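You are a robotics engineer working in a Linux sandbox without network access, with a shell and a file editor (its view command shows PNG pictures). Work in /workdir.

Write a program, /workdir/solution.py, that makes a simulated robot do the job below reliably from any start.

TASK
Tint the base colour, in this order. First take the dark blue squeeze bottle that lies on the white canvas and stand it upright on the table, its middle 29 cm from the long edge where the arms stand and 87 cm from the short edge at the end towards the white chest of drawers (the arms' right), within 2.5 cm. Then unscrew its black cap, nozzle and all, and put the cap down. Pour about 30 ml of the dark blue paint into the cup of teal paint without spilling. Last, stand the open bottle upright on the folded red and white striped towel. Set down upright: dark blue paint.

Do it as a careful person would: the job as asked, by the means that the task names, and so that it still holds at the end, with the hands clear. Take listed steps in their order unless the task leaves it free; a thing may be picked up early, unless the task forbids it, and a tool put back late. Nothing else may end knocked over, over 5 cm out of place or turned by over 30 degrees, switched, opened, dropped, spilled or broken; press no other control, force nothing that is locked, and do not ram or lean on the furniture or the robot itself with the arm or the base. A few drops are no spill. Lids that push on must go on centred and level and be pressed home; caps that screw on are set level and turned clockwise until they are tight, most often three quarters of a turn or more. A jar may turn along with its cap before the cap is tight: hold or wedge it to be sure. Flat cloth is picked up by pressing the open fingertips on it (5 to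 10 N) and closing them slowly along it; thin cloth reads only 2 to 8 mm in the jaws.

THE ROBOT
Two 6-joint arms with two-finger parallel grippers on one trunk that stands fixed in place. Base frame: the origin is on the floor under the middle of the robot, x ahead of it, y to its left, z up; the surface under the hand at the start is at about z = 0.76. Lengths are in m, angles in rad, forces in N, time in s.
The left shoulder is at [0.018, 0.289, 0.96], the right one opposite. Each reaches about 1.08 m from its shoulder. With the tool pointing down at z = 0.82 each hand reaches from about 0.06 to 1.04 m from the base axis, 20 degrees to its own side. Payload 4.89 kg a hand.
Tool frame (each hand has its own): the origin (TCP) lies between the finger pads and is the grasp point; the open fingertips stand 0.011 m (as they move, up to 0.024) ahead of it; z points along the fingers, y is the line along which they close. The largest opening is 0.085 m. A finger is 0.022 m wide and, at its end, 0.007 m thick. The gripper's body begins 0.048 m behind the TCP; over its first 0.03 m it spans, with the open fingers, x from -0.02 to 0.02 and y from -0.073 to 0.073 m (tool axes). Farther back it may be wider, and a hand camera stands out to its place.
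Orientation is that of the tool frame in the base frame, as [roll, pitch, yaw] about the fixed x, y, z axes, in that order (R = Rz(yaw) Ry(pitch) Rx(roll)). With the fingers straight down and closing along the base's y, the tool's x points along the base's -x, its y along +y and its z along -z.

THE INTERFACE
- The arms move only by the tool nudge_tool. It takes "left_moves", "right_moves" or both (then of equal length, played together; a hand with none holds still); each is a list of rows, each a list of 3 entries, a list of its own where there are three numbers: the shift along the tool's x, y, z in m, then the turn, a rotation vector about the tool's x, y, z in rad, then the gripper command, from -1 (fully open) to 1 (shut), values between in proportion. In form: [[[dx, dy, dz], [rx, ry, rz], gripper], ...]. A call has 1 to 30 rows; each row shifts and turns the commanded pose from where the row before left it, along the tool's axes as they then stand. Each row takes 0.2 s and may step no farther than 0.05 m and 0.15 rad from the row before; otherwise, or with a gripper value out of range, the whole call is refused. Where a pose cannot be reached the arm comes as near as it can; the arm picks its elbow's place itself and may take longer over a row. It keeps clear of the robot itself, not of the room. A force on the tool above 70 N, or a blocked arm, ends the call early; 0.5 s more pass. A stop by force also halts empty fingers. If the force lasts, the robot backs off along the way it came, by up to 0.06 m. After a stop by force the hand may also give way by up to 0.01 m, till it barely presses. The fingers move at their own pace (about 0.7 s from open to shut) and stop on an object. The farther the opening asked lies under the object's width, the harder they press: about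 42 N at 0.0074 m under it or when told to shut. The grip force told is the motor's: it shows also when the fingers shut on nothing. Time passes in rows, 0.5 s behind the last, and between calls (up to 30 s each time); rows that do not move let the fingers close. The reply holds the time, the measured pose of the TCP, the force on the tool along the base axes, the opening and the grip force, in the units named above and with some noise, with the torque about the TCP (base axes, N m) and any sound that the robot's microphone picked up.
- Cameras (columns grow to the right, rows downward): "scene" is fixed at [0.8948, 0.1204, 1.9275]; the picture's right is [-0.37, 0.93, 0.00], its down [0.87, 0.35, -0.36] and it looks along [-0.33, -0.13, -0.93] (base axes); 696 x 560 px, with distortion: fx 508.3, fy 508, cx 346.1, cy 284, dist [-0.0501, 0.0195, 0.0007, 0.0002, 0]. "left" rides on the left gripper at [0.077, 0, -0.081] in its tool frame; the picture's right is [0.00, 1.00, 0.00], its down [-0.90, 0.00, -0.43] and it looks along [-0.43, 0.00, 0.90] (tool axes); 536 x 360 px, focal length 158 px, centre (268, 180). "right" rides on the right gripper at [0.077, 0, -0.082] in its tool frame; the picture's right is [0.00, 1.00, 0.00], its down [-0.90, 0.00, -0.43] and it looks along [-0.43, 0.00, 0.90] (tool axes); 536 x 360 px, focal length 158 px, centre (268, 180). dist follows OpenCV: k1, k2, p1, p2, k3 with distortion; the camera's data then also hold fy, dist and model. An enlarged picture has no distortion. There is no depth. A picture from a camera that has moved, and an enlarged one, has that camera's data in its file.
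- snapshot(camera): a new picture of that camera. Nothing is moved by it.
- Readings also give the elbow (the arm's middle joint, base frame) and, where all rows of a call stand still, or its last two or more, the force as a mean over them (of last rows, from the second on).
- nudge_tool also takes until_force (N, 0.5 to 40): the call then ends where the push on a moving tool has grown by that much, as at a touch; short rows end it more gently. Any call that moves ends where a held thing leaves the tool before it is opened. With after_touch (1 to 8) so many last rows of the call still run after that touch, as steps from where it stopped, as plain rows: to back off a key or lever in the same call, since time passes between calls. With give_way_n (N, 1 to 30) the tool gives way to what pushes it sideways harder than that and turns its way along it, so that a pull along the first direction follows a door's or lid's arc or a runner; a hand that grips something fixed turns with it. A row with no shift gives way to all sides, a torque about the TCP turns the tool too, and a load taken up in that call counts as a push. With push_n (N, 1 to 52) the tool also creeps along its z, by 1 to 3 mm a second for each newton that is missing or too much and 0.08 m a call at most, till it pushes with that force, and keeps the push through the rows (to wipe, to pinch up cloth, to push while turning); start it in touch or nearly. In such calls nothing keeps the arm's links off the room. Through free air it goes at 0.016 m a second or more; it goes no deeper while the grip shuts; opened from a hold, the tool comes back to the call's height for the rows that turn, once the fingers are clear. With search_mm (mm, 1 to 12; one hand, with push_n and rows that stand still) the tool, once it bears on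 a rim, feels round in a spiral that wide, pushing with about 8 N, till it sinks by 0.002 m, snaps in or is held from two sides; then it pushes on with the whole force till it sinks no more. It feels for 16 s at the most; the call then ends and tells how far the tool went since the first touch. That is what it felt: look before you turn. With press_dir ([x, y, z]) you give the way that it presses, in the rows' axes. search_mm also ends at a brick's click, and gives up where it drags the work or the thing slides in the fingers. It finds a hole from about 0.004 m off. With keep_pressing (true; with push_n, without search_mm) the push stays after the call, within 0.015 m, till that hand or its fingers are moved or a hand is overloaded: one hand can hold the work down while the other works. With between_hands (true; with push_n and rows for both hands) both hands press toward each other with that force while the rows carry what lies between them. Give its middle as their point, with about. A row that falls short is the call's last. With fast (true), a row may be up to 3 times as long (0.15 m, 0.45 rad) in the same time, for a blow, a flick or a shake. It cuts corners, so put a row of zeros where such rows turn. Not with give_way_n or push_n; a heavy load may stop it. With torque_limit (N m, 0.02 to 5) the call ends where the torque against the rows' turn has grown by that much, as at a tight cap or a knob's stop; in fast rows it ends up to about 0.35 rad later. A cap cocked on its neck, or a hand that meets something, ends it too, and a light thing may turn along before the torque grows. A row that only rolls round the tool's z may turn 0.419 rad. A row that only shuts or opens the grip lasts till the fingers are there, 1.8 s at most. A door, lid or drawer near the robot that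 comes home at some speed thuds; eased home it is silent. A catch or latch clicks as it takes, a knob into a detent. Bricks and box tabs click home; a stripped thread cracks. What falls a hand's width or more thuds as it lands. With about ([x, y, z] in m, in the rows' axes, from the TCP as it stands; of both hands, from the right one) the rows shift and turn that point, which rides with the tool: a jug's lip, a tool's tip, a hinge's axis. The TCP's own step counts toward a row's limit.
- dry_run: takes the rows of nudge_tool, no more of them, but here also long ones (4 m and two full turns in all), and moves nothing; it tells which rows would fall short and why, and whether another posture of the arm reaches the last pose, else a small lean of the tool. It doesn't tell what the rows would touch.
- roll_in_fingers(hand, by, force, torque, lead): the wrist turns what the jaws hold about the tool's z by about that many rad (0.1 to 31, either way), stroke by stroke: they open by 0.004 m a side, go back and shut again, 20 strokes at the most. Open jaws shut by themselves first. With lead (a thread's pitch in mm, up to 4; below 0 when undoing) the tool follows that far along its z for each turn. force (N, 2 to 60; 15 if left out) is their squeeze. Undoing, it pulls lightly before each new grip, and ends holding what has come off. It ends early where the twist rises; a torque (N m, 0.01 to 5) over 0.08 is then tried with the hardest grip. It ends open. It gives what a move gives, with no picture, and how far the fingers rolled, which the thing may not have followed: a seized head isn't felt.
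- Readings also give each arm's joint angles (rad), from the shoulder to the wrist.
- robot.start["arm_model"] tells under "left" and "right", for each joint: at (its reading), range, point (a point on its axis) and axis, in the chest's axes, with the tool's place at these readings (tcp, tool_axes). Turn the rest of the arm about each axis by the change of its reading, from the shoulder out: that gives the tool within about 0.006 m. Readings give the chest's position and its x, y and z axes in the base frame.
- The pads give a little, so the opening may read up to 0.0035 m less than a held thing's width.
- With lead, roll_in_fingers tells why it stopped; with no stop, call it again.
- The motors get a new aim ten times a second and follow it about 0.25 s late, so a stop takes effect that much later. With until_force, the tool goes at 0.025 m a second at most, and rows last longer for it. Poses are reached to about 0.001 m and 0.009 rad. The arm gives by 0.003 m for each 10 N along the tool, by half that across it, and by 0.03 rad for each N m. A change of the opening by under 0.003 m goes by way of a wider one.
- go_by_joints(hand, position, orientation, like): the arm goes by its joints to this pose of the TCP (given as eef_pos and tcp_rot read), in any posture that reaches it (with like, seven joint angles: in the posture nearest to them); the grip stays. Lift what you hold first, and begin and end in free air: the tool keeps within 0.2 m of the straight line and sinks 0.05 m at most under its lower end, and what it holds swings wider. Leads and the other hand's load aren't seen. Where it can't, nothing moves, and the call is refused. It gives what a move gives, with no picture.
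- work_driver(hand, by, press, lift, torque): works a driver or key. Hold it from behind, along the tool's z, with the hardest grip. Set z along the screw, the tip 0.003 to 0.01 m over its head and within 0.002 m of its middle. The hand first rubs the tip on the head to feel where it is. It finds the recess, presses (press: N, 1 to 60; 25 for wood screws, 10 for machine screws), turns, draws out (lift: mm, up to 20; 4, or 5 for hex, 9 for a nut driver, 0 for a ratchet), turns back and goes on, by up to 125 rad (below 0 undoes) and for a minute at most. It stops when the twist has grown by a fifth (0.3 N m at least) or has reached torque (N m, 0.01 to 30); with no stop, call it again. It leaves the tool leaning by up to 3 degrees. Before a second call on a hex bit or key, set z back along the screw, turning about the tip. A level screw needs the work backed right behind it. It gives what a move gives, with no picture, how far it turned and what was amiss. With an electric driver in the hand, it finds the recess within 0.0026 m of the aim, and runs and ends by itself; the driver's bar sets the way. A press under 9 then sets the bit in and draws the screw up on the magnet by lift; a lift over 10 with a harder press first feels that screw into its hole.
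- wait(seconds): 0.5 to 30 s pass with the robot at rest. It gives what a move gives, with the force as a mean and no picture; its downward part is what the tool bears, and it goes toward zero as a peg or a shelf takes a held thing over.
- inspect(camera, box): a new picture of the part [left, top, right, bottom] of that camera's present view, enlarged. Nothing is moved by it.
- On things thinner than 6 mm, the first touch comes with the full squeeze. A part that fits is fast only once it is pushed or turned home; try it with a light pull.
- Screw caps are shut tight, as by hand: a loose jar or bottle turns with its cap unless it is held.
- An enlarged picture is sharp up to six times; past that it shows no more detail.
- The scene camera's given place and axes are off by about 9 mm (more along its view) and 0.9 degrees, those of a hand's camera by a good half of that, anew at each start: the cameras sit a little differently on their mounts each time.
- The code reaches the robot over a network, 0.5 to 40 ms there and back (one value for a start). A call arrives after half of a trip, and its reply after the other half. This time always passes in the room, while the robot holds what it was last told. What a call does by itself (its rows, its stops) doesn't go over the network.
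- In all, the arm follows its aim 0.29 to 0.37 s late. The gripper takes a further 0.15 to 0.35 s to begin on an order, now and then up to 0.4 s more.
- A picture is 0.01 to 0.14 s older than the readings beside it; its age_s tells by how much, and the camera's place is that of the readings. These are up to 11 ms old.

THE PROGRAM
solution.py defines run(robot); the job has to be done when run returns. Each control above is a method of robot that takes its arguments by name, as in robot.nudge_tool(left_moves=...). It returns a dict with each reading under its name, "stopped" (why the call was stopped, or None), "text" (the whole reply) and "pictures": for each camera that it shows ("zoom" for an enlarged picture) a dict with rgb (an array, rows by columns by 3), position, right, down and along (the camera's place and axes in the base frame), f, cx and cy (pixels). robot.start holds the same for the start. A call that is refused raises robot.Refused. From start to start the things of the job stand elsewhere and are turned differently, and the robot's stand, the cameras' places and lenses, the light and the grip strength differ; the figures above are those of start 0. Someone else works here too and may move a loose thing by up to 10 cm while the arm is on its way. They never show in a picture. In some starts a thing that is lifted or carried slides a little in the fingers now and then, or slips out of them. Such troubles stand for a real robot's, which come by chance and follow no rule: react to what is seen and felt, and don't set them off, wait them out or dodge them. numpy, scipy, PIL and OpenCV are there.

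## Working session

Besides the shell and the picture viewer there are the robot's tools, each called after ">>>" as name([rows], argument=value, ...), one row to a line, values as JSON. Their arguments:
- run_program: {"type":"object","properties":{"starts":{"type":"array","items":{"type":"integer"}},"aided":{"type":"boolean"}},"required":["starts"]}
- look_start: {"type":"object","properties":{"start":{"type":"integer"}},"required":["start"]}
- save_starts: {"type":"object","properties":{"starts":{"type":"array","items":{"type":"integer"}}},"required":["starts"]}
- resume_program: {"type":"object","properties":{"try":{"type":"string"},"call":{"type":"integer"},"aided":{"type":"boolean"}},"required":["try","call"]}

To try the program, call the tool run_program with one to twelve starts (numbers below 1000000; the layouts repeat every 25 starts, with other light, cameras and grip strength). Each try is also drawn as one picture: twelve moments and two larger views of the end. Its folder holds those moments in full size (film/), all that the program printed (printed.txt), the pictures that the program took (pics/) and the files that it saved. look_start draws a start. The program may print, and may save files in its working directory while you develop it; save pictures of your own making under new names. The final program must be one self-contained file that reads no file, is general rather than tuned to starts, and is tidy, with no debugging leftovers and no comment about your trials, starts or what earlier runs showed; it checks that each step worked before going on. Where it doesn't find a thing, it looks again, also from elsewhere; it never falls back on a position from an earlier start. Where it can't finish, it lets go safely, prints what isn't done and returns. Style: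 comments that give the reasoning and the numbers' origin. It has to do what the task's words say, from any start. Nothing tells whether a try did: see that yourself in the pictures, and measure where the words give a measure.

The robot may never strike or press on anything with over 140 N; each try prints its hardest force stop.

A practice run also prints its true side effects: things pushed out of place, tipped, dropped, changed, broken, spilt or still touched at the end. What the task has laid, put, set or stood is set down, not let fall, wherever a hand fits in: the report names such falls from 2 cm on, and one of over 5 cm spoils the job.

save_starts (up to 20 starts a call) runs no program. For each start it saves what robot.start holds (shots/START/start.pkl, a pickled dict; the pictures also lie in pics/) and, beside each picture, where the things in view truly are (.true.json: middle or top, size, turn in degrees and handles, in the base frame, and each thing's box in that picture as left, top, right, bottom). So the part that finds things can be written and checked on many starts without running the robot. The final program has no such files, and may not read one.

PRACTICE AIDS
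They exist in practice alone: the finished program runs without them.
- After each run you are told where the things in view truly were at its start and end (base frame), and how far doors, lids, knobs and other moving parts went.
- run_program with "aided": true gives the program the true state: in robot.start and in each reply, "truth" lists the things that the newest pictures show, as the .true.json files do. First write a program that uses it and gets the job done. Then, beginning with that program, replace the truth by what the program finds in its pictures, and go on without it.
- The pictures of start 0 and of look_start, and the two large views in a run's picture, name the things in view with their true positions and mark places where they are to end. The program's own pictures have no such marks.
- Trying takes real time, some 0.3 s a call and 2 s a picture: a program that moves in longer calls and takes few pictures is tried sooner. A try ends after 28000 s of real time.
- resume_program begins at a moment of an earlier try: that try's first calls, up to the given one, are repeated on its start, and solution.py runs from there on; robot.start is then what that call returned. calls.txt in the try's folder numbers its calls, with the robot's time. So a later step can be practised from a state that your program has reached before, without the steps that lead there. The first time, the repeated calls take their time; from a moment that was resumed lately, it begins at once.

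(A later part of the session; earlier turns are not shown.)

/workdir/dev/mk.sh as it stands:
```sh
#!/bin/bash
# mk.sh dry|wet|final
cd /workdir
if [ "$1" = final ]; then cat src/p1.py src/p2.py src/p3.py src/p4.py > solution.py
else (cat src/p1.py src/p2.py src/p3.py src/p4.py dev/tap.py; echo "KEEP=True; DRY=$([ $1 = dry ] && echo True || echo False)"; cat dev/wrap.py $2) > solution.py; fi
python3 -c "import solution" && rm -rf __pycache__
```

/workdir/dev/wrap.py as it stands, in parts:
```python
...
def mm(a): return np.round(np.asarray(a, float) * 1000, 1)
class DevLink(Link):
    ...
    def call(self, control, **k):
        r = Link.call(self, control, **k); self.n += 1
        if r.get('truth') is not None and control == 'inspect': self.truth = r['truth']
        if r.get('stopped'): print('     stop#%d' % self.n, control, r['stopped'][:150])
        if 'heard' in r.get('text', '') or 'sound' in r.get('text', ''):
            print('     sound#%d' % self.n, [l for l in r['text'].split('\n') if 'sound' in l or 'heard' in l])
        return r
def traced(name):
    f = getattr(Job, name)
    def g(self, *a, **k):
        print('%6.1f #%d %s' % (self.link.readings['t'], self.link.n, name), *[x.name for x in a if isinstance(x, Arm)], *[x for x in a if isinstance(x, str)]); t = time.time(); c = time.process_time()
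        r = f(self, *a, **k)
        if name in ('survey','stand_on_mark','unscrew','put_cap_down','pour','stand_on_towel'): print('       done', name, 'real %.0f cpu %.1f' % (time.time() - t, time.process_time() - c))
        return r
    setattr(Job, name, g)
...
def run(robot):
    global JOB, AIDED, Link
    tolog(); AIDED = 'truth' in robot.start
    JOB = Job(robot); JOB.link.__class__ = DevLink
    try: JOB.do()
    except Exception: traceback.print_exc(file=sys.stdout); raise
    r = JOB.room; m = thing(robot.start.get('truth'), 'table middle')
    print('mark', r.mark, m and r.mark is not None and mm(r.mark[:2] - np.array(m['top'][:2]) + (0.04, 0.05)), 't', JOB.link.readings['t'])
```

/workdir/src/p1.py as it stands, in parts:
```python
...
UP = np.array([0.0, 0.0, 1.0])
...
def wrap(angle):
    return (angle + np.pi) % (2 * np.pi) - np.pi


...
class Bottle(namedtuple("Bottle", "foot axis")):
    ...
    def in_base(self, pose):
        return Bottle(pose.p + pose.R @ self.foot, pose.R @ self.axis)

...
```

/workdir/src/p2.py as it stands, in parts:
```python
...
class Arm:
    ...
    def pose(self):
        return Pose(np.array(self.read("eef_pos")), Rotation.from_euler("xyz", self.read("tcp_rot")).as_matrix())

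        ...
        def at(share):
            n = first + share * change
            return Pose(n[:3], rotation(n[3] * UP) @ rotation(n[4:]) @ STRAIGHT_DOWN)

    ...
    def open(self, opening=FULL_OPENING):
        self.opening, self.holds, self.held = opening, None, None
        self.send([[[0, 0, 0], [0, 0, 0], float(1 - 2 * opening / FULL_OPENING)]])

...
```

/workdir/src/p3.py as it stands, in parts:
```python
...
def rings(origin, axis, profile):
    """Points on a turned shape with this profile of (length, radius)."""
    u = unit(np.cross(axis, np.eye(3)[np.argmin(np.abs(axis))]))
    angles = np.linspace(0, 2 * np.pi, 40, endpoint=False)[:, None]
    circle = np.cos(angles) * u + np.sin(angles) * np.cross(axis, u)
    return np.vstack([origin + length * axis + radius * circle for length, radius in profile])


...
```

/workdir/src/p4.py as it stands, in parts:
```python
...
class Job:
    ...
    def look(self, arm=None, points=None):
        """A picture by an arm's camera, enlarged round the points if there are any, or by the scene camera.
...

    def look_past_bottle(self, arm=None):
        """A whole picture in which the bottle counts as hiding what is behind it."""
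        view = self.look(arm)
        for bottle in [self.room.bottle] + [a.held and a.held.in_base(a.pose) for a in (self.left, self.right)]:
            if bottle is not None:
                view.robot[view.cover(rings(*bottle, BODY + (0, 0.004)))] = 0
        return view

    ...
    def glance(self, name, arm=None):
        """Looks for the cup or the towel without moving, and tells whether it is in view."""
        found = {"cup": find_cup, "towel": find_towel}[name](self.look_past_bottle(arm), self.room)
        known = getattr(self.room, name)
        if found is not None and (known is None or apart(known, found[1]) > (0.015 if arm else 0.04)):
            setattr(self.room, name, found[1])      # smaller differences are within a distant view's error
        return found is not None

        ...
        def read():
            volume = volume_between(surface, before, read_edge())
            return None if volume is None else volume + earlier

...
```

View /workdir/dev/v.png

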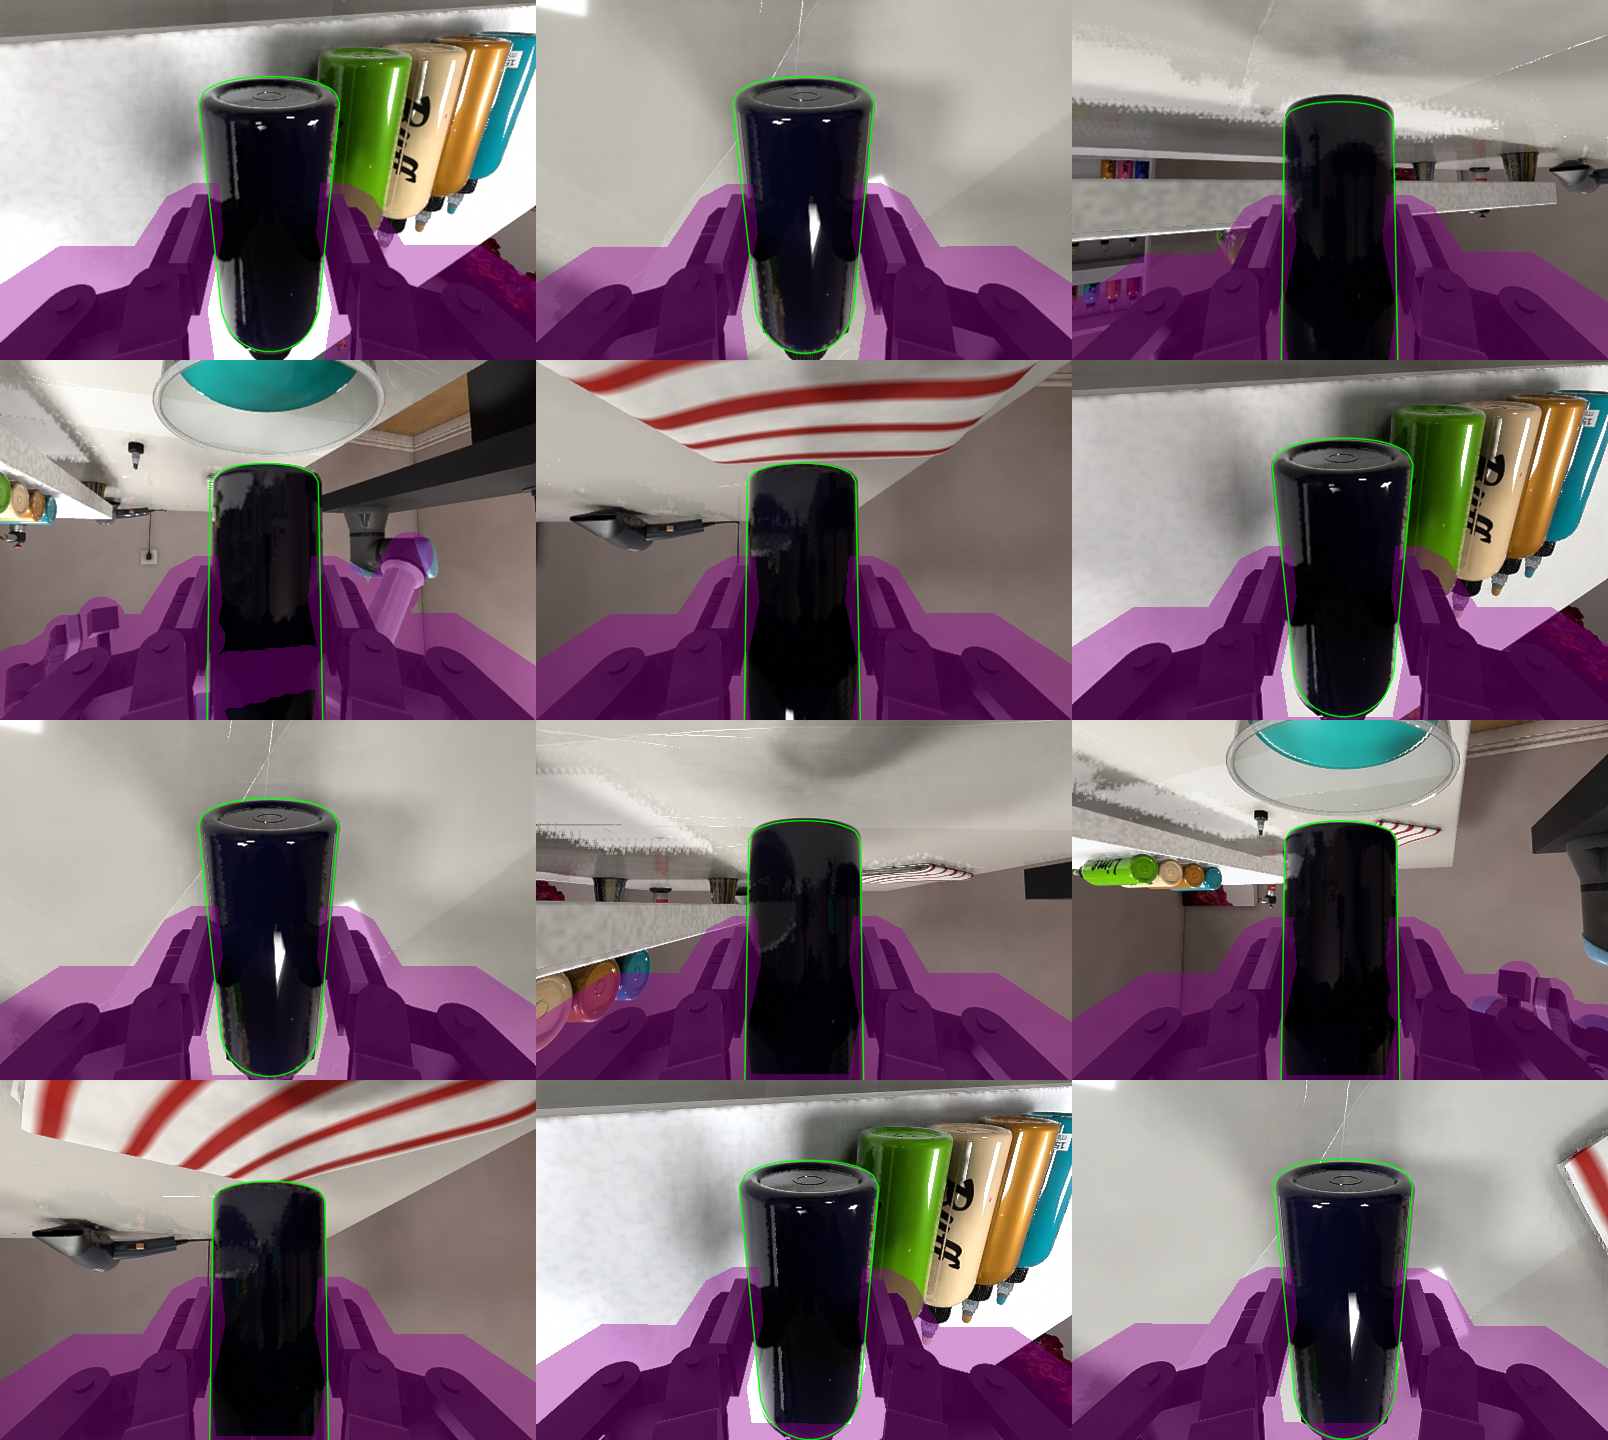

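```bash
cd /workdir && python3 - <<'E'
p=open('dev/wrap.py').read()
p=p.replace("""        if r.get('stopped'): print('     stop#%d' % self.n, control, r['stopped'][:150])
""","""        if r.get('stopped') and 'as much as was asked' not in r['stopped']: print('     stop#%d' % self.n, control, r['stopped'][:150])
        if r.get('truth') is not None: self.watch(r['truth'], control)
""")
p=p.replace("""def traced(name):""","""    seen = {}
    def watch(self, truth, control):
        for t in truth:
            if 'centre' not in t: continue
            c = np.array(t['centre']); key = t['name']; extra = t['tilt']
            if 'dark blue' in key:
                for a in (JOB.left, JOB.right):
                    if a.held and a.holds:
                        b = a.held.in_base(a.pose); c = a.pose.R.T @ (c - b.at(0.061)); key = 'HOLD ' + a.name; extra = round(t['tilt'] - np.degrees(b.tilt)); self.seen.setdefault(key, (0 * c, 0)); self.seen.pop(t['name'], None)
                    else: self.seen.pop('HOLD ' + a.name, None)
            if key in self.seen and (np.linalg.norm(c - self.seen[key][0]) > 0.004 or abs(extra - self.seen[key][1]) > 3):
                print('   !! #%d %s t %.1f' % (self.n, control, self.readings['t']), key, mm(self.seen[key][0]), '->', mm(c), 'tilt', extra, 'yaw', t['yaw'], 'gaps', JOB.left.gap, JOB.right.gap); self.seen[key] = (c, extra)
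            self.seen.setdefault(key, (c, extra))
def traced(name):""")
open('dev/wrap.py','w').write(p)
p=open('src/p4.py').read()
p=p.replace('''    def look_past_bottle(self, arm=None):
        """A whole picture in which the bottle counts as hiding what is behind it."""
        view = self.look(arm)
''','''    def look_past_bottle(self, arm=None, points=None):
        """A picture in which the bottle counts as hiding what is behind it."""
        view = self.look(arm, points)
''')
p=p.replace('''        found = {"cup": find_cup, "towel": find_towel}[name](self.look_past_bottle(arm), self.room)
        known = getattr(self.room, name)
''','''        known = getattr(self.room, name)
        around = None if known is None or arm is None else rings(known, UP, [(0.0, 0.21), (0.1, 0.16)])
        found = {"cup": find_cup, "towel": find_towel}[name](self.look_past_bottle(arm, around), self.room)
''')
open('src/p4.py','w').write(p)
E
dev/mk.sh dry
```

```text
(no output)
```

>>> run_program(starts=[0,1,4,5,6,7,8,9,10,11,12,13], aided=true)

```text
start 0: the program crashed; ended at 13 s after 11 calls; force stops 0; side effects: none; picture: runs/017_start0/film.png
truly, at the start (base frame, m): dark blue paint bottle middle [0.926, -0.041, 0.87], turned -92.0 degrees; table middle top [0.755, 0.05, 0.76], turned -90.0 degrees; paint cup middle [0.553, -0.346, 0.816], turned -87.0 degrees; folded tea towel middle [0.65, 0.181, 0.768], turned -136.0 degrees
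truly, at the end (base frame, m): dark blue paint bottle middle [0.926, -0.041, 0.87], turned -92.0 degrees; table middle top [0.755, 0.05, 0.76], turned -90.0 degrees; paint cup middle [0.553, -0.346, 0.816], turned -87.0 degrees; folded tea towel middle [0.65, 0.181, 0.768], turned -136.0 degrees; white paint scale tare button middle [0.751, -0.814, 0.779], slid to -0.0 (shut 0.0, open 0.002); white paint scale middle [0.83, -0.765, 0.769], turned -90.0 degrees; paint stirrer middle [0.83, -0.615, 0.762], turned -8.0 degrees
truly, parts that move: white paint scale tare button slides from 0 (shut) to 2 (open) mm: -0 at the start, -0 to -0 on the way, -0 at the end
Traceback (most recent call last):
  File "solution.py", line 1560, in run
    try: JOB.do()
         ~~~~~~^^
  File "solution.py", line 1454, in do
    self.attempt(steps[0][0])
    ~~~~~~~~~~~~^^^^^^^^^^^^^
  File "solution.py", line 1442, in attempt
    return step()
  File "solution.py", line 1512, in g
    r = f(self, *a, **k)
  File "solution.py", line 1016, in survey
    room.short_edge = found("the table's short edge", [(room.long_edge + 0.14, y) for y in (-0.68, -0.55, -0.78)],
                      ~~~~~^^^^^^^^^^^^^^^^^^^^^^^^^^^^^^^^^^^^^^^^^^^^^^^^^^^^^^^^^^^^^^^^^^^^^^^^^^^^^^^^^^^^^^^
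  File "solution.py", line 1005, in found
    self.overlook(arm, np.array([*place, TABLE_Z]), 0.43, elevations=(88, 70, 55, 45))
    ~~~~~~~~~~~~~^^^^^^^^^^^^^^^^^^^^^^^^^^^^^^^^^^^^^^^^^^^^^^^^^^^^^^^^^^^^^^^^^^^^^
  File "solution.py", line 977, in overlook
    arm.move(*plan.poses)
    ~~~~~~~~^^^^^^^^^^^^^
  File "solution.py", line 500, in move
    stopped = self.send(rows, **options)
  File "solution.py", line 473, in send
    reply = self.link.call("nudge_tool", **{f"{self.name}_moves": rows}, **options)
  File "solution.py", line 1491, in call
    if r.get('truth') is not None: self.watch(r['truth'], control)
                                   ~~~~~~~~~~^^^^^^^^^^^^^^^^^^^^^
  File "solution.py", line 1499, in watch
    c = np.array(t['centre']); key = t['name']; extra = t['tilt']
                                                        ~^^^^^^^^
KeyError: 'tilt'

start 1: the program crashed; ended at 11 s after 9 calls; force stops 0; side effects: none; picture: runs/017_start1/film.png
truly, at the start (base frame, m): dark blue paint bottle middle [0.876, -0.041, 0.87], turned -92.0 degrees; table middle top [0.705, 0.05, 0.76], turned -90.0 degrees; paint cup middle [0.52, -0.274, 0.816], turned 4.0 degrees; folded tea towel middle [0.502, 0.26, 0.768], turned -84.0 degrees; teal paint bottle middle [0.874, 0.142, 0.87], turned -91.0 degrees; gold paint bottle middle [0.873, 0.097, 0.87], turned -91.0 degrees
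truly, at the end (base frame, m): dark blue paint bottle middle [0.876, -0.041, 0.87], turned -92.0 degrees; table middle top [0.705, 0.05, 0.76], turned -90.0 degrees; paint cup middle [0.52, -0.274, 0.816], turned 4.0 degrees; folded tea towel middle [0.502, 0.26, 0.768], turned -84.0 degrees; white paint scale tare button middle [0.701, -0.814, 0.779], slid to -0.0 (shut 0.0, open 0.002); white paint scale middle [0.78, -0.765, 0.769], turned -90.0 degrees; paint stirrer middle [0.78, -0.615, 0.762], turned -8.0 degrees; teal paint bottle middle [0.874, 0.142, 0.87], turned -91.0 degrees
truly, parts that move: white paint scale tare button slides from 0 (shut) to 2 (open) mm: -0 at the start, -0 to -0 on the way, -0 at the end
Traceback (most recent call last):
  File "solution.py", line 1560, in run
    try: JOB.do()
         ~~~~~~^^
  File "solution.py", line 1454, in do
    self.attempt(steps[0][0])
    ~~~~~~~~~~~~^^^^^^^^^^^^^
  File "solution.py", line 1442, in attempt
    return step()
  File "solution.py", line 1512, in g
    r = f(self, *a, **k)
  File "solution.py", line 1016, in survey
    room.short_edge = found("the table's short edge", [(room.long_edge + 0.14, y) for y in (-0.68, -0.55, -0.78)],
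                      ~~~~~^^^^^^^^^^^^^^^^^^^^^^^^^^^^^^^^^^^^^^^^^^^^^^^^^^^^^^^^^^^^^^^^^^^^^^^^^^^^^^^^^^^^^^^
  File "solution.py", line 1005, in found
    self.overlook(arm, np.array([*place, TABLE_Z]), 0.43, elevations=(88, 70, 55, 45))
    ~~~~~~~~~~~~~^^^^^^^^^^^^^^^^^^^^^^^^^^^^^^^^^^^^^^^^^^^^^^^^^^^^^^^^^^^^^^^^^^^^^
  File "solution.py", line 977, in overlook
    arm.move(*plan.poses)
    ~~~~~~~~^^^^^^^^^^^^^
  File "solution.py", line 500, in move
    stopped = self.send(rows, **options)
  File "solution.py", line 473, in send
    reply = self.link.call("nudge_tool", **{f"{self.name}_moves": rows}, **options)
  File "solution.py", line 1491, in call
    if r.get('truth') is not None: self.watch(r['truth'], control)
                                   ~~~~~~~~~~^^^^^^^^^^^^^^^^^^^^^
  File "solution.py", line 1499, in watch
    c = np.array(t['centre']); key = t['name']; extra = t['tilt']
                                                        ~^^^^^^^^
KeyError: 'tilt'

start 4: the program crashed; ended at 11 s after 9 calls; force stops 0; side effects: none; picture: runs/017_start4/film.png
truly, at the start (base frame, m): dark blue paint bottle middle [0.876, -0.04, 0.87], turned -92.0 degrees; table middle top [0.705, 0.05, 0.76], turned -90.0 degrees; paint cup middle [0.453, -0.4, 0.816], turned -24.0 degrees; folded tea towel middle [0.507, 0.333, 0.768], turned -72.0 degrees; teal paint bottle middle [0.874, 0.142, 0.87], turned -91.0 degrees; gold paint bottle middle [0.873, 0.098, 0.87], turned -91.0 degrees
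truly, at the end (base frame, m): dark blue paint bottle middle [0.876, -0.04, 0.87], turned -92.0 degrees; table middle top [0.705, 0.05, 0.76], turned -90.0 degrees; paint cup middle [0.453, -0.4, 0.816], turned -24.0 degrees; folded tea towel middle [0.507, 0.333, 0.768], turned -72.0 degrees; white paint scale tare button middle [0.701, -0.814, 0.779], slid to -0.0 (shut 0.0, open 0.002); white paint scale middle [0.78, -0.765, 0.769], turned -90.0 degrees; paint stirrer middle [0.78, -0.615, 0.762], turned -8.0 degrees; teal paint bottle middle [0.874, 0.142, 0.87], turned -91.0 degrees
truly, parts that move: white paint scale tare button slides from 0 (shut) to 2 (open) mm: -0 at the start, -0 to -0 on the way, -0 at the end
Traceback (most recent call last):
  File "solution.py", line 1560, in run
    try: JOB.do()
         ~~~~~~^^
  File "solution.py", line 1454, in do
    self.attempt(steps[0][0])
    ~~~~~~~~~~~~^^^^^^^^^^^^^
  File "solution.py", line 1442, in attempt
    return step()
  File "solution.py", line 1512, in g
    r = f(self, *a, **k)
  File "solution.py", line 1016, in survey
    room.short_edge = found("the table's short edge", [(room.long_edge + 0.14, y) for y in (-0.68, -0.55, -0.78)],
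                      ~~~~~^^^^^^^^^^^^^^^^^^^^^^^^^^^^^^^^^^^^^^^^^^^^^^^^^^^^^^^^^^^^^^^^^^^^^^^^^^^^^^^^^^^^^^^
  File "solution.py", line 1005, in found
    self.overlook(arm, np.array([*place, TABLE_Z]), 0.43, elevations=(88, 70, 55, 45))
    ~~~~~~~~~~~~~^^^^^^^^^^^^^^^^^^^^^^^^^^^^^^^^^^^^^^^^^^^^^^^^^^^^^^^^^^^^^^^^^^^^^
  File "solution.py", line 977, in overlook
    arm.move(*plan.poses)
    ~~~~~~~~^^^^^^^^^^^^^
  File "solution.py", line 500, in move
    stopped = self.send(rows, **options)
  File "solution.py", line 473, in send
    reply = self.link.call("nudge_tool", **{f"{self.name}_moves": rows}, **options)
  File "solution.py", line 1491, in call
    if r.get('truth') is not None: self.watch(r['truth'], control)
                                   ~~~~~~~~~~^^^^^^^^^^^^^^^^^^^^^
  File "solution.py", line 1499, in watch
    c = np.array(t['centre']); key = t['name']; extra = t['tilt']
                                                        ~^^^^^^^^
KeyError: 'tilt'

start 5: the program crashed; ended at 11 s after 9 calls; force stops 0; side effects: none; picture: runs/017_start5/film.png
truly, at the start (base frame, m): dark blue paint bottle middle [0.876, 0.009, 0.87], turned -92.0 degrees; table middle top [0.705, 0.1, 0.76], turned -90.0 degrees; paint cup middle [0.607, -0.173, 0.816], turned -111.0 degrees; folded tea towel middle [0.47, 0.307, 0.768], turned 154.0 degrees; teal paint bottle middle [0.874, 0.192, 0.87], turned -91.0 degrees
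truly, at the end (base frame, m): dark blue paint bottle middle [0.876, 0.009, 0.87], turned -92.0 degrees; table middle top [0.705, 0.1, 0.76], turned -90.0 degrees; paint cup middle [0.607, -0.173, 0.816], turned -111.0 degrees; folded tea towel middle [0.47, 0.307, 0.768], turned 154.0 degrees; white paint scale tare button middle [0.701, -0.764, 0.779], slid to -0.0 (shut 0.0, open 0.002); white paint scale middle [0.78, -0.715, 0.769], turned -90.0 degrees; paint stirrer middle [0.78, -0.565, 0.762], turned -8.0 degrees; teal paint bottle middle [0.874, 0.192, 0.87], turned -91.0 degrees; gold paint bottle middle [0.873, 0.147, 0.87], turned -91.0 degrees
truly, parts that move: white paint scale tare button slides from 0 (shut) to 2 (open) mm: -0 at the start, -0 to -0 on the way, -0 at the end
Traceback (most recent call last):
  File "solution.py", line 1560, in run
    try: JOB.do()
         ~~~~~~^^
  File "solution.py", line 1454, in do
    self.attempt(steps[0][0])
    ~~~~~~~~~~~~^^^^^^^^^^^^^
  File "solution.py", line 1442, in attempt
    return step()
  File "solution.py", line 1512, in g
    r = f(self, *a, **k)
  File "solution.py", line 1016, in survey
    room.short_edge = found("the table's short edge", [(room.long_edge + 0.14, y) for y in (-0.68, -0.55, -0.78)],
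                      ~~~~~^^^^^^^^^^^^^^^^^^^^^^^^^^^^^^^^^^^^^^^^^^^^^^^^^^^^^^^^^^^^^^^^^^^^^^^^^^^^^^^^^^^^^^^
  File "solution.py", line 1005, in found
    self.overlook(arm, np.array([*place, TABLE_Z]), 0.43, elevations=(88, 70, 55, 45))
    ~~~~~~~~~~~~~^^^^^^^^^^^^^^^^^^^^^^^^^^^^^^^^^^^^^^^^^^^^^^^^^^^^^^^^^^^^^^^^^^^^^
  File "solution.py", line 977, in overlook
    arm.move(*plan.poses)
    ~~~~~~~~^^^^^^^^^^^^^
  File "solution.py", line 500, in move
    stopped = self.send(rows, **options)
  File "solution.py", line 473, in send
    reply = self.link.call("nudge_tool", **{f"{self.name}_moves": rows}, **options)
  File "solution.py", line 1491, in call
    if r.get('truth') is not None: self.watch(r['truth'], control)
                                   ~~~~~~~~~~^^^^^^^^^^^^^^^^^^^^^
  File "solution.py", line 1499, in watch
    c = np.array(t['centre']); key = t['name']; extra = t['tilt']
                                                        ~^^^^^^^^
KeyError: 'tilt'

start 6: the program crashed; ended at 12 s after 9 calls; force stops 0; side effects: none; picture: runs/017_start6/film.png
truly, at the start (base frame, m): dark blue paint bottle middle [0.876, -0.091, 0.87], turned -92.0 degrees; table middle top [0.705, 0.0, 0.76], turned -90.0 degrees; paint cup middle [0.424, -0.395, 0.816], turned 27.0 degrees; folded tea towel middle [0.455, 0.09, 0.768], turned -11.0 degrees
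truly, at the end (base frame, m): dark blue paint bottle middle [0.876, -0.091, 0.87], turned -92.0 degrees; table middle top [0.705, 0.0, 0.76], turned -90.0 degrees; paint cup middle [0.424, -0.395, 0.816], turned 27.0 degrees; folded tea towel middle [0.455, 0.09, 0.768], turned -11.0 degrees; white paint scale tare button middle [0.701, -0.864, 0.779], slid to -0.0 (shut 0.0, open 0.002); paint stirrer middle [0.78, -0.665, 0.762], turned -8.0 degrees; white paint scale middle [0.78, -0.815, 0.769], turned -90.0 degrees
truly, parts that move: white paint scale tare button slides from 0 (shut) to 2 (open) mm: -0 at the start, -0 to -0 on the way, -0 at the end
Traceback (most recent call last):
  File "solution.py", line 1560, in run
    try: JOB.do()
         ~~~~~~^^
  File "solution.py", line 1454, in do
    self.attempt(steps[0][0])
    ~~~~~~~~~~~~^^^^^^^^^^^^^
  File "solution.py", line 1442, in attempt
    return step()
  File "solution.py", line 1512, in g
    r = f(self, *a, **k)
  File "solution.py", line 1016, in survey
    room.short_edge = found("the table's short edge", [(room.long_edge + 0.14, y) for y in (-0.68, -0.55, -0.78)],
                      ~~~~~^^^^^^^^^^^^^^^^^^^^^^^^^^^^^^^^^^^^^^^^^^^^^^^^^^^^^^^^^^^^^^^^^^^^^^^^^^^^^^^^^^^^^^^
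  File "solution.py", line 1005, in found
    self.overlook(arm, np.array([*place, TABLE_Z]), 0.43, elevations=(88, 70, 55, 45))
    ~~~~~~~~~~~~~^^^^^^^^^^^^^^^^^^^^^^^^^^^^^^^^^^^^^^^^^^^^^^^^^^^^^^^^^^^^^^^^^^^^^
  File "solution.py", line 977, in overlook
    arm.move(*plan.poses)
    ~~~~~~~~^^^^^^^^^^^^^
  File "solution.py", line 500, in move
    stopped = self.send(rows, **options)
  File "solution.py", line 473, in send
    reply = self.link.call("nudge_tool", **{f"{self.name}_moves": rows}, **options)
  File "solution.py", line 1491, in call
    if r.get('truth') is not None: self.watch(r['truth'], control)
                                   ~~~~~~~~~~^^^^^^^^^^^^^^^^^^^^^
  File "solution.py", line 1499, in watch
    c = np.array(t['centre']); key = t['name']; extra = t['tilt']
                                                        ~^^^^^^^^
KeyError: 'tilt'

start 7: the program crashed; ended at 10 s after 10 calls; force stops 0; side effects: none; picture: runs/017_start7/film.png
truly, at the start (base frame, m): dark blue paint bottle middle [0.876, 0.009, 0.87], turned -92.0 degrees; table middle top [0.705, 0.1, 0.76], turned -90.0 degrees; paint cup middle [0.549, -0.34, 0.816], turned -46.0 degrees; folded tea towel middle [0.503, 0.373, 0.768], turned 170.0 degrees; teal paint bottle middle [0.874, 0.192, 0.87], turned -91.0 degrees; gold paint bottle middle [0.873, 0.147, 0.87], turned -91.0 degrees; cream paint bottle middle [0.874, 0.103, 0.87], turned -91.0 degrees
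truly, at the end (base frame, m): dark blue paint bottle middle [0.876, 0.009, 0.87], turned -92.0 degrees; table middle top [0.705, 0.1, 0.76], turned -90.0 degrees; paint cup middle [0.549, -0.34, 0.816], turned -46.0 degrees; folded tea towel middle [0.503, 0.373, 0.768], turned 170.0 degrees; white paint scale tare button middle [0.701, -0.764, 0.779], slid to -0.0 (shut 0.0, open 0.002); white paint scale middle [0.78, -0.715, 0.769], turned -90.0 degrees; paint stirrer middle [0.78, -0.565, 0.762], turned -8.0 degrees; teal paint bottle middle [0.874, 0.192, 0.87], turned -91.0 degrees; gold paint bottle middle [0.873, 0.147, 0.87], turned -91.0 degrees
truly, parts that move: white paint scale tare button slides from 0 (shut) to 2 (open) mm: -0 at the start, -0 to -0 on the way, -0 at the end
Traceback (most recent call last):
  File "solution.py", line 1560, in run
    try: JOB.do()
         ~~~~~~^^
  File "solution.py", line 1454, in do
    self.attempt(steps[0][0])
    ~~~~~~~~~~~~^^^^^^^^^^^^^
  File "solution.py", line 1442, in attempt
    return step()
  File "solution.py", line 1512, in g
    r = f(self, *a, **k)
  File "solution.py", line 1016, in survey
    room.short_edge = found("the table's short edge", [(room.long_edge + 0.14, y) for y in (-0.68, -0.55, -0.78)],
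                      ~~~~~^^^^^^^^^^^^^^^^^^^^^^^^^^^^^^^^^^^^^^^^^^^^^^^^^^^^^^^^^^^^^^^^^^^^^^^^^^^^^^^^^^^^^^^
  File "solution.py", line 1006, in found
    result = find(self.look(arm), *place)
                  ~~~~~~~~~^^^^^
  File "solution.py", line 1519, in look
    v = _look(self, arm, points); who = [f.name for f in traceback.extract_stack()[:-1] if f.name not in ('g', 'look_past_bottle', '<lambda>')][-2:]
  File "solution.py", line 948, in look
    view = View(self.link.call("inspect", camera=name, box=box)["pictures"]["zoom"])
                ~~~~~~~~~~~~~~^^^^^^^^^^^^^^^^^^^^^^^^^^^^^^^^^
  File "solution.py", line 1491, in call
    if r.get('truth') is not None: self.watch(r['truth'], control)
                                   ~~~~~~~~~~^^^^^^^^^^^^^^^^^^^^^
  File "solution.py", line 1499, in watch
    c = np.array(t['centre']); key = t['name']; extra = t['tilt']
                                                        ~^^^^^^^^
KeyError: 'tilt'

start 8: the program crashed; ended at 12 s after 9 calls; force stops 0; side effects: none; picture: runs/017_start8/film.png
truly, at the start (base frame, m): dark blue paint bottle middle [0.876, -0.091, 0.87], turned -92.0 degrees; table middle top [0.705, 0.0, 0.76], turned -90.0 degrees; paint cup middle [0.546, -0.271, 0.816], turned 151.0 degrees; folded tea towel middle [0.555, 0.149, 0.768], turned 157.0 degrees; teal paint bottle middle [0.874, 0.092, 0.87], turned -91.0 degrees; gold paint bottle middle [0.873, 0.047, 0.87], turned -91.0 degrees
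truly, at the end (base frame, m): dark blue paint bottle middle [0.876, -0.091, 0.87], turned -92.0 degrees; table middle top [0.705, 0.0, 0.76], turned -90.0 degrees; paint cup middle [0.546, -0.271, 0.816], turned 151.0 degrees; folded tea towel middle [0.555, 0.149, 0.768], turned 157.0 degrees; white paint scale tare button middle [0.701, -0.864, 0.779], slid to -0.0 (shut 0.0, open 0.002); paint stirrer middle [0.78, -0.665, 0.762], turned -8.0 degrees; white paint scale middle [0.78, -0.815, 0.769], turned -90.0 degrees
truly, parts that move: white paint scale tare button slides from 0 (shut) to 2 (open) mm: -0 at the start, -0 to -0 on the way, -0 at the end
Traceback (most recent call last):
  File "solution.py", line 1560, in run
    try: JOB.do()
         ~~~~~~^^
  File "solution.py", line 1454, in do
    self.attempt(steps[0][0])
    ~~~~~~~~~~~~^^^^^^^^^^^^^
  File "solution.py", line 1442, in attempt
    return step()
  File "solution.py", line 1512, in g
    r = f(self, *a, **k)
  File "solution.py", line 1016, in survey
    room.short_edge = found("the table's short edge", [(room.long_edge + 0.14, y) for y in (-0.68, -0.55, -0.78)],
                      ~~~~~^^^^^^^^^^^^^^^^^^^^^^^^^^^^^^^^^^^^^^^^^^^^^^^^^^^^^^^^^^^^^^^^^^^^^^^^^^^^^^^^^^^^^^^
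  File "solution.py", line 1005, in found
    self.overlook(arm, np.array([*place, TABLE_Z]), 0.43, elevations=(88, 70, 55, 45))
    ~~~~~~~~~~~~~^^^^^^^^^^^^^^^^^^^^^^^^^^^^^^^^^^^^^^^^^^^^^^^^^^^^^^^^^^^^^^^^^^^^^
  File "solution.py", line 977, in overlook
    arm.move(*plan.poses)
    ~~~~~~~~^^^^^^^^^^^^^
  File "solution.py", line 500, in move
    stopped = self.send(rows, **options)
  File "solution.py", line 473, in send
    reply = self.link.call("nudge_tool", **{f"{self.name}_moves": rows}, **options)
  File "solution.py", line 1491, in call
    if r.get('truth') is not None: self.watch(r['truth'], control)
                                   ~~~~~~~~~~^^^^^^^^^^^^^^^^^^^^^
  File "solution.py", line 1499, in watch
    c = np.array(t['centre']); key = t['name']; extra = t['tilt']
                                                        ~^^^^^^^^
KeyError: 'tilt'

start 9: the program crashed; ended at 11 s after 9 calls; force stops 0; side effects: none; picture: runs/017_start9/film.png
truly, at the start (base frame, m): dark blue paint bottle middle [0.876, -0.041, 0.87], turned -92.0 degrees; table middle top [0.705, 0.05, 0.76], turned -90.0 degrees; paint cup middle [0.435, -0.287, 0.816], turned 33.0 degrees; folded tea towel middle [0.573, 0.16, 0.768], turned -166.0 degrees; stand cup middle [0.837, -0.375, 0.786], turned -10.0 degrees
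truly, at the end (base frame, m): dark blue paint bottle middle [0.876, -0.041, 0.87], turned -92.0 degrees; table middle top [0.705, 0.05, 0.76], turned -90.0 degrees; paint cup middle [0.435, -0.287, 0.816], turned 33.0 degrees; folded tea towel middle [0.573, 0.16, 0.768], turned -166.0 degrees; white paint scale tare button middle [0.701, -0.814, 0.779], slid to -0.0 (shut 0.0, open 0.002); white paint scale middle [0.78, -0.765, 0.769], turned -90.0 degrees; paint stirrer middle [0.78, -0.615, 0.762], turned -8.0 degrees; teal paint bottle middle [0.874, 0.142, 0.87], turned -91.0 degrees
truly, parts that move: white paint scale tare button slides from 0 (shut) to 2 (open) mm: -0 at the start, -0 to -0 on the way, -0 at the end
Traceback (most recent call last):
  File "solution.py", line 1560, in run
    try: JOB.do()
         ~~~~~~^^
  File "solution.py", line 1454, in do
    self.attempt(steps[0][0])
    ~~~~~~~~~~~~^^^^^^^^^^^^^
  File "solution.py", line 1442, in attempt
    return step()
  File "solution.py", line 1512, in g
    r = f(self, *a, **k)
  File "solution.py", line 1016, in survey
    room.short_edge = found("the table's short edge", [(room.long_edge + 0.14, y) for y in (-0.68, -0.55, -0.78)],
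                      ~~~~~^^^^^^^^^^^^^^^^^^^^^^^^^^^^^^^^^^^^^^^^^^^^^^^^^^^^^^^^^^^^^^^^^^^^^^^^^^^^^^^^^^^^^^^
  File "solution.py", line 1005, in found
    self.overlook(arm, np.array([*place, TABLE_Z]), 0.43, elevations=(88, 70, 55, 45))
    ~~~~~~~~~~~~~^^^^^^^^^^^^^^^^^^^^^^^^^^^^^^^^^^^^^^^^^^^^^^^^^^^^^^^^^^^^^^^^^^^^^
  File "solution.py", line 977, in overlook
    arm.move(*plan.poses)
    ~~~~~~~~^^^^^^^^^^^^^
  File "solution.py", line 500, in move
    stopped = self.send(rows, **options)
  File "solution.py", line 473, in send
    reply = self.link.call("nudge_tool", **{f"{self.name}_moves": rows}, **options)
  File "solution.py", line 1491, in call
    if r.get('truth') is not None: self.watch(r['truth'], control)
                                   ~~~~~~~~~~^^^^^^^^^^^^^^^^^^^^^
  File "solution.py", line 1499, in watch
    c = np.array(t['centre']); key = t['name']; extra = t['tilt']
                                                        ~^^^^^^^^
KeyError: 'tilt'

start 10: the program crashed; ended at 12 s after 9 calls; force stops 0; side effects: none; picture: runs/017_start10/film.png
truly, at the start (base frame, m): dark blue paint bottle middle [0.876, -0.091, 0.87], turned -92.0 degrees; table middle top [0.705, 0.0, 0.76], turned -90.0 degrees; paint cup middle [0.467, -0.399, 0.816], turned -60.0 degrees; folded tea towel middle [0.531, 0.101, 0.768], turned 125.0 degrees
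truly, at the end (base frame, m): dark blue paint bottle middle [0.876, -0.091, 0.87], turned -92.0 degrees; table middle top [0.705, 0.0, 0.76], turned -90.0 degrees; paint cup middle [0.467, -0.399, 0.816], turned -60.0 degrees; folded tea towel middle [0.531, 0.101, 0.768], turned 125.0 degrees; white paint scale tare button middle [0.701, -0.864, 0.779], slid to -0.0 (shut 0.0, open 0.002); paint stirrer middle [0.78, -0.665, 0.762], turned -8.0 degrees; white paint scale middle [0.78, -0.815, 0.769], turned -90.0 degrees
truly, parts that move: white paint scale tare button slides from 0 (shut) to 2 (open) mm: -0 at the start, -0 to -0 on the way, -0 at the end
Traceback (most recent call last):
  File "solution.py", line 1560, in run
    try: JOB.do()
         ~~~~~~^^
  File "solution.py", line 1454, in do
    self.attempt(steps[0][0])
    ~~~~~~~~~~~~^^^^^^^^^^^^^
  File "solution.py", line 1442, in attempt
    return step()
  File "solution.py", line 1512, in g
    r = f(self, *a, **k)
  File "solution.py", line 1016, in survey
    room.short_edge = found("the table's short edge", [(room.long_edge + 0.14, y) for y in (-0.68, -0.55, -0.78)],
                      ~~~~~^^^^^^^^^^^^^^^^^^^^^^^^^^^^^^^^^^^^^^^^^^^^^^^^^^^^^^^^^^^^^^^^^^^^^^^^^^^^^^^^^^^^^^^
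  File "solution.py", line 1005, in found
    self.overlook(arm, np.array([*place, TABLE_Z]), 0.43, elevations=(88, 70, 55, 45))
    ~~~~~~~~~~~~~^^^^^^^^^^^^^^^^^^^^^^^^^^^^^^^^^^^^^^^^^^^^^^^^^^^^^^^^^^^^^^^^^^^^^
  File "solution.py", line 977, in overlook
    arm.move(*plan.poses)
    ~~~~~~~~^^^^^^^^^^^^^
  File "solution.py", line 500, in move
    stopped = self.send(rows, **options)
  File "solution.py", line 473, in send
    reply = self.link.call("nudge_tool", **{f"{self.name}_moves": rows}, **options)
  File "solution.py", line 1491, in call
    if r.get('truth') is not None: self.watch(r['truth'], control)
                                   ~~~~~~~~~~^^^^^^^^^^^^^^^^^^^^^
  File "solution.py", line 1499, in watch
    c = np.array(t['centre']); key = t['name']; extra = t['tilt']
                                                        ~^^^^^^^^
KeyError: 'tilt'

start 11: the program crashed; ended at 12 s after 9 calls; force stops 0; side effects: none; picture: runs/017_start11/film.png
truly, at the start (base frame, m): dark blue paint bottle middle [0.876, -0.091, 0.87], turned -92.0 degrees; table middle top [0.705, 0.0, 0.76], turned -90.0 degrees; paint cup middle [0.541, -0.477, 0.816], turned -9.0 degrees; folded tea towel middle [0.467, 0.346, 0.768], turned -157.0 degrees
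truly, at the end (base frame, m): dark blue paint bottle middle [0.876, -0.091, 0.87], turned -92.0 degrees; table middle top [0.705, 0.0, 0.76], turned -90.0 degrees; paint cup middle [0.541, -0.477, 0.816], turned -9.0 degrees; folded tea towel middle [0.467, 0.346, 0.768], turned -157.0 degrees; white paint scale tare button middle [0.701, -0.864, 0.779], slid to -0.0 (shut 0.0, open 0.002); paint stirrer middle [0.78, -0.665, 0.762], turned -8.0 degrees; white paint scale middle [0.78, -0.815, 0.769], turned -90.0 degrees
truly, parts that move: white paint scale tare button slides from 0 (shut) to 2 (open) mm: -0 at the start, -0 to -0 on the way, -0 at the end
Traceback (most recent call last):
  File "solution.py", line 1560, in run
    try: JOB.do()
         ~~~~~~^^
  File "solution.py", line 1454, in do
    self.attempt(steps[0][0])
    ~~~~~~~~~~~~^^^^^^^^^^^^^
  File "solution.py", line 1442, in attempt
    return step()
  File "solution.py", line 1512, in g
    r = f(self, *a, **k)
  File "solution.py", line 1016, in survey
    room.short_edge = found("the table's short edge", [(room.long_edge + 0.14, y) for y in (-0.68, -0.55, -0.78)],
                      ~~~~~^^^^^^^^^^^^^^^^^^^^^^^^^^^^^^^^^^^^^^^^^^^^^^^^^^^^^^^^^^^^^^^^^^^^^^^^^^^^^^^^^^^^^^^
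  File "solution.py", line 1005, in found
    self.overlook(arm, np.array([*place, TABLE_Z]), 0.43, elevations=(88, 70, 55, 45))
    ~~~~~~~~~~~~~^^^^^^^^^^^^^^^^^^^^^^^^^^^^^^^^^^^^^^^^^^^^^^^^^^^^^^^^^^^^^^^^^^^^^
  File "solution.py", line 977, in overlook
    arm.move(*plan.poses)
    ~~~~~~~~^^^^^^^^^^^^^
  File "solution.py", line 500, in move
    stopped = self.send(rows, **options)
  File "solution.py", line 473, in send
    reply = self.link.call("nudge_tool", **{f"{self.name}_moves": rows}, **options)
  File "solution.py", line 1491, in call
    if r.get('truth') is not None: self.watch(r['truth'], control)
                                   ~~~~~~~~~~^^^^^^^^^^^^^^^^^^^^^
  File "solution.py", line 1499, in watch
    c = np.array(t['centre']); key = t['name']; extra = t['tilt']
                                                        ~^^^^^^^^
KeyError: 'tilt'

start 12: the program crashed; ended at 1 s after 1 calls; force stops 0; side effects: none; picture: runs/017_start12/film.png
truly, at the start (base frame, m): dark blue paint bottle middle [0.876, -0.041, 0.87], turned -92.0 degrees; table middle top [0.705, 0.05, 0.76], turned -90.0 degrees; paint cup middle [0.518, -0.316, 0.816], turned 44.0 degrees; folded tea towel middle [0.569, 0.252, 0.768], turned 83.0 degrees; teal paint bottle middle [0.874, 0.142, 0.87], turned -91.0 degrees; gold paint bottle middle [0.873, 0.097, 0.87], turned -91.0 degrees; cream paint bottle middle [0.874, 0.053, 0.87], turned -91.0 degrees; teal paint bottle cap middle [0.931, 0.141, 0.87], turned -91.0 degrees; teal paint bottle nozzle middle [0.949, 0.14, 0.87], turned to 0.0 degrees (shut 0.0, open 180.0); gold paint bottle cap middle [0.93, 0.096, 0.87], turned -91.0 degrees; green paint bottle middle [0.873,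 0.009, 0.87], turned -91.0 degrees; gold paint bottle nozzle middle [0.949, 0.096, 0.87], turned to -0.0 degrees (shut 0.0, open 180.0); cream paint bottle cap middle [0.931, 0.052, 0.87], turned -91.0 degrees; stand cup middle [0.838, 0.473, 0.786], turned -80.0 degrees; cream paint bottle nozzle middle [0.95, 0.052, 0.87], turned to 0.0 degrees (shut 0.0, open 180.0); green paint bottle cap middle [0.93, 0.008, 0.87], turned -91.0 degrees
truly, at the end (base frame, m): dark blue paint bottle middle [0.876, -0.041, 0.87], turned -92.0 degrees; table middle top [0.705, 0.05, 0.76], turned -90.0 degrees; paint cup middle [0.518, -0.316, 0.816], turned 44.0 degrees; folded tea towel middle [0.569, 0.252, 0.768], turned 83.0 degrees; teal paint bottle middle [0.874, 0.142, 0.87], turned -91.0 degrees; gold paint bottle middle [0.873, 0.097, 0.87], turned -91.0 degrees; cream paint bottle middle [0.874, 0.053, 0.87], turned -91.0 degrees; teal paint bottle cap middle [0.931, 0.141, 0.87], turned -91.0 degrees; teal paint bottle nozzle middle [0.949, 0.14, 0.87], turned to 0.0 degrees (shut 0.0, open 180.0); gold paint bottle cap middle [0.93, 0.096, 0.87], turned -91.0 degrees; green paint bottle middle [0.873, 0.009, 0.87], turned -91.0 degrees; gold paint bottle nozzle middle [0.949, 0.096, 0.87], turned to -0.0 degrees (shut 0.0, open 180.0); cream paint bottle cap middle [0.931, 0.052, 0.87], turned -91.0 degrees; stand cup middle [0.838, 0.473, 0.786], turned -80.0 degrees; cream paint bottle nozzle middle [0.95, 0.052, 0.87], turned to 0.0 degrees (shut 0.0, open 180.0); green paint bottle cap middle [0.93, 0.008, 0.87], turned -91.0 degrees
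truly, parts that move: teal paint bottle nozzle turns from 0 (shut) to 180 (open) degrees: 0 at the start, 0 to 0 on the way, 0 at the end; gold paint bottle nozzle turns from 0 (shut) to 180 (open) degrees: -0 at the start, -0 to -0 on the way, -0 at the end; cream paint bottle nozzle turns from 0 (shut) to 180 (open) degrees: 0 at the start, 0 to 0 on the way, 0 at the end
Traceback (most recent call last):
  File "solution.py", line 1560, in run
    try: JOB.do()
         ~~~~~~^^
  File "solution.py", line 1454, in do
    self.attempt(steps[0][0])
    ~~~~~~~~~~~~^^^^^^^^^^^^^
  File "solution.py", line 1442, in attempt
    return step()
  File "solution.py", line 1512, in g
    r = f(self, *a, **k)
  File "solution.py", line 1011, in survey
    self.calibrate(self.left)
    ~~~~~~~~~~~~~~^^^^^^^^^^^
  File "solution.py", line 988, in calibrate
    arm.open()
    ~~~~~~~~^^
  File "solution.py", line 523, in open
    self.send([[[0, 0, 0], [0, 0, 0], float(1 - 2 * opening / FULL_OPENING)]])
    ~~~~~~~~~^^^^^^^^^^^^^^^^^^^^^^^^^^^^^^^^^^^^^^^^^^^^^^^^^^^^^^^^^^^^^^^^^
  File "solution.py", line 473, in send
    reply = self.link.call("nudge_tool", **{f"{self.name}_moves": rows}, **options)
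  File "solution.py", line 1491, in call
    if r.get('truth') is not None: self.watch(r['truth'], control)
                                   ~~~~~~~~~~^^^^^^^^^^^^^^^^^^^^^
  File "solution.py", line 1499, in watch
    c = np.array(t['centre']); key = t['name']; extra = t['tilt']
                                                        ~^^^^^^^^
KeyError: 'tilt'

start 13: the program crashed; ended at 2 s after 1 calls; force stops 0; side effects: none; picture: runs/017_start13/film.png
truly, at the start (base frame, m): dark blue paint bottle middle [0.826, 0.009, 0.87], turned -92.0 degrees; table middle top [0.655, 0.1, 0.76], turned -90.0 degrees; paint cup middle [0.411, -0.346, 0.816], turned 177.0 degrees; folded tea towel middle [0.459, 0.374, 0.768], turned -140.0 degrees; stand cup middle [0.787, -0.325, 0.786], turned -10.0 degrees; teal paint bottle middle [0.824, 0.192, 0.87], turned -91.0 degrees; gold paint bottle middle [0.823, 0.147, 0.87], turned -91.0 degrees; green paint bottle middle [0.823, 0.059, 0.87], turned -91.0 degrees; cream paint bottle middle [0.824, 0.103, 0.87], turned -91.0 degrees; teal paint bottle cap middle [0.881, 0.191, 0.87], turned -91.0 degrees; dark blue paint bottle cap middle [0.883, 0.008, 0.87], turned -92.0 degrees; teal paint bottle nozzle middle [0.899, 0.19, 0.87], turned to 0.0 degrees (shut 0.0, open 180.0); dark blue paint bottle nozzle middle [0.901, 0.007, 0.87], turned to 0.0 degrees (shut 0.0, open 180.0); gold paint bottle cap middle [0.88, 0.146, 0.87], turned -91.0 degrees
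truly, at the end (base frame, m): dark blue paint bottle middle [0.826, 0.009, 0.87], turned -92.0 degrees; table middle top [0.655, 0.1, 0.76], turned -90.0 degrees; paint cup middle [0.411, -0.346, 0.816], turned 177.0 degrees; folded tea towel middle [0.459, 0.374, 0.768], turned -140.0 degrees; stand cup middle [0.787, -0.325, 0.786], turned -10.0 degrees; teal paint bottle middle [0.824, 0.192, 0.87], turned -91.0 degrees; gold paint bottle middle [0.823, 0.147, 0.87], turned -91.0 degrees; green paint bottle middle [0.823, 0.059, 0.87], turned -91.0 degrees; cream paint bottle middle [0.824, 0.103, 0.87], turned -91.0 degrees; teal paint bottle cap middle [0.881, 0.191, 0.87], turned -91.0 degrees; dark blue paint bottle cap middle [0.883, 0.008, 0.87], turned -92.0 degrees; teal paint bottle nozzle middle [0.899, 0.19, 0.87], turned to 0.0 degrees (shut 0.0, open 180.0); dark blue paint bottle nozzle middle [0.901, 0.007, 0.87], turned to 0.0 degrees (shut 0.0, open 180.0); gold paint bottle cap middle [0.88, 0.146, 0.87], turned -91.0 degrees
truly, parts that move: teal paint bottle nozzle turns from 0 (shut) to 180 (open) degrees: 0 at the start, 0 to 0 on the way, 0 at the end; dark blue paint bottle nozzle turns from 0 (shut) to 180 (open) degrees: 0 at the start, 0 to 0 on the way, 0 at the end
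Traceback (most recent call last):
  File "solution.py", line 1560, in run
    try: JOB.do()
         ~~~~~~^^
  File "solution.py", line 1454, in do
    self.attempt(steps[0][0])
    ~~~~~~~~~~~~^^^^^^^^^^^^^
  File "solution.py", line 1442, in attempt
    return step()
  File "solution.py", line 1512, in g
    r = f(self, *a, **k)
  File "solution.py", line 1011, in survey
    self.calibrate(self.left)
    ~~~~~~~~~~~~~~^^^^^^^^^^^
  File "solution.py", line 988, in calibrate
    arm.open()
    ~~~~~~~~^^
  File "solution.py", line 523, in open
    self.send([[[0, 0, 0], [0, 0, 0], float(1 - 2 * opening / FULL_OPENING)]])
    ~~~~~~~~~^^^^^^^^^^^^^^^^^^^^^^^^^^^^^^^^^^^^^^^^^^^^^^^^^^^^^^^^^^^^^^^^^
  File "solution.py", line 473, in send
    reply = self.link.call("nudge_tool", **{f"{self.name}_moves": rows}, **options)
  File "solution.py", line 1491, in call
    if r.get('truth') is not None: self.watch(r['truth'], control)
                                   ~~~~~~~~~~^^^^^^^^^^^^^^^^^^^^^
  File "solution.py", line 1499, in watch
    c = np.array(t['centre']); key = t['name']; extra = t['tilt']
                                                        ~^^^^^^^^
KeyError: 'tilt'
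```

```bash
cd /workdir && rm -rf runs/017_* && python3 - <<'E'
p=open('dev/wrap.py').read()
p=p.replace("extra = t['tilt']\n","extra = t.get('tilt', 0)\n").replace("'yaw', t['yaw'], 'gaps'","'yaw', t.get('yaw'), 'gaps'")
p=p.replace("""        if r.get('truth') is not None: self.watch(r['truth'], control)
""","""        if r.get('truth') is not None:
            try: self.watch(r['truth'], control)
            except Exception as e: print('watch', repr(e))
""")
p=p.replace("if 'dark blue' in key:","if key == 'dark blue paint bottle':")
p=p.replace("            if 'centre' not in t: continue\n","            if 'centre' not in t or 'nozzle' in t['name'] or ('cap' in t['name'] and (JOB.capped or 'dark' not in t['name'])): continue\n")
p=p.replace("except Exception: traceback.print_exc(file=sys.stdout); raise","except Exception: traceback.print_exc(file=sys.stdout); sys.__stdout__.write('EXCEPTION in log\\n')")
open('dev/wrap.py','w').write(p)
E
dev/mk.sh dry
```

```text
(no output)
```

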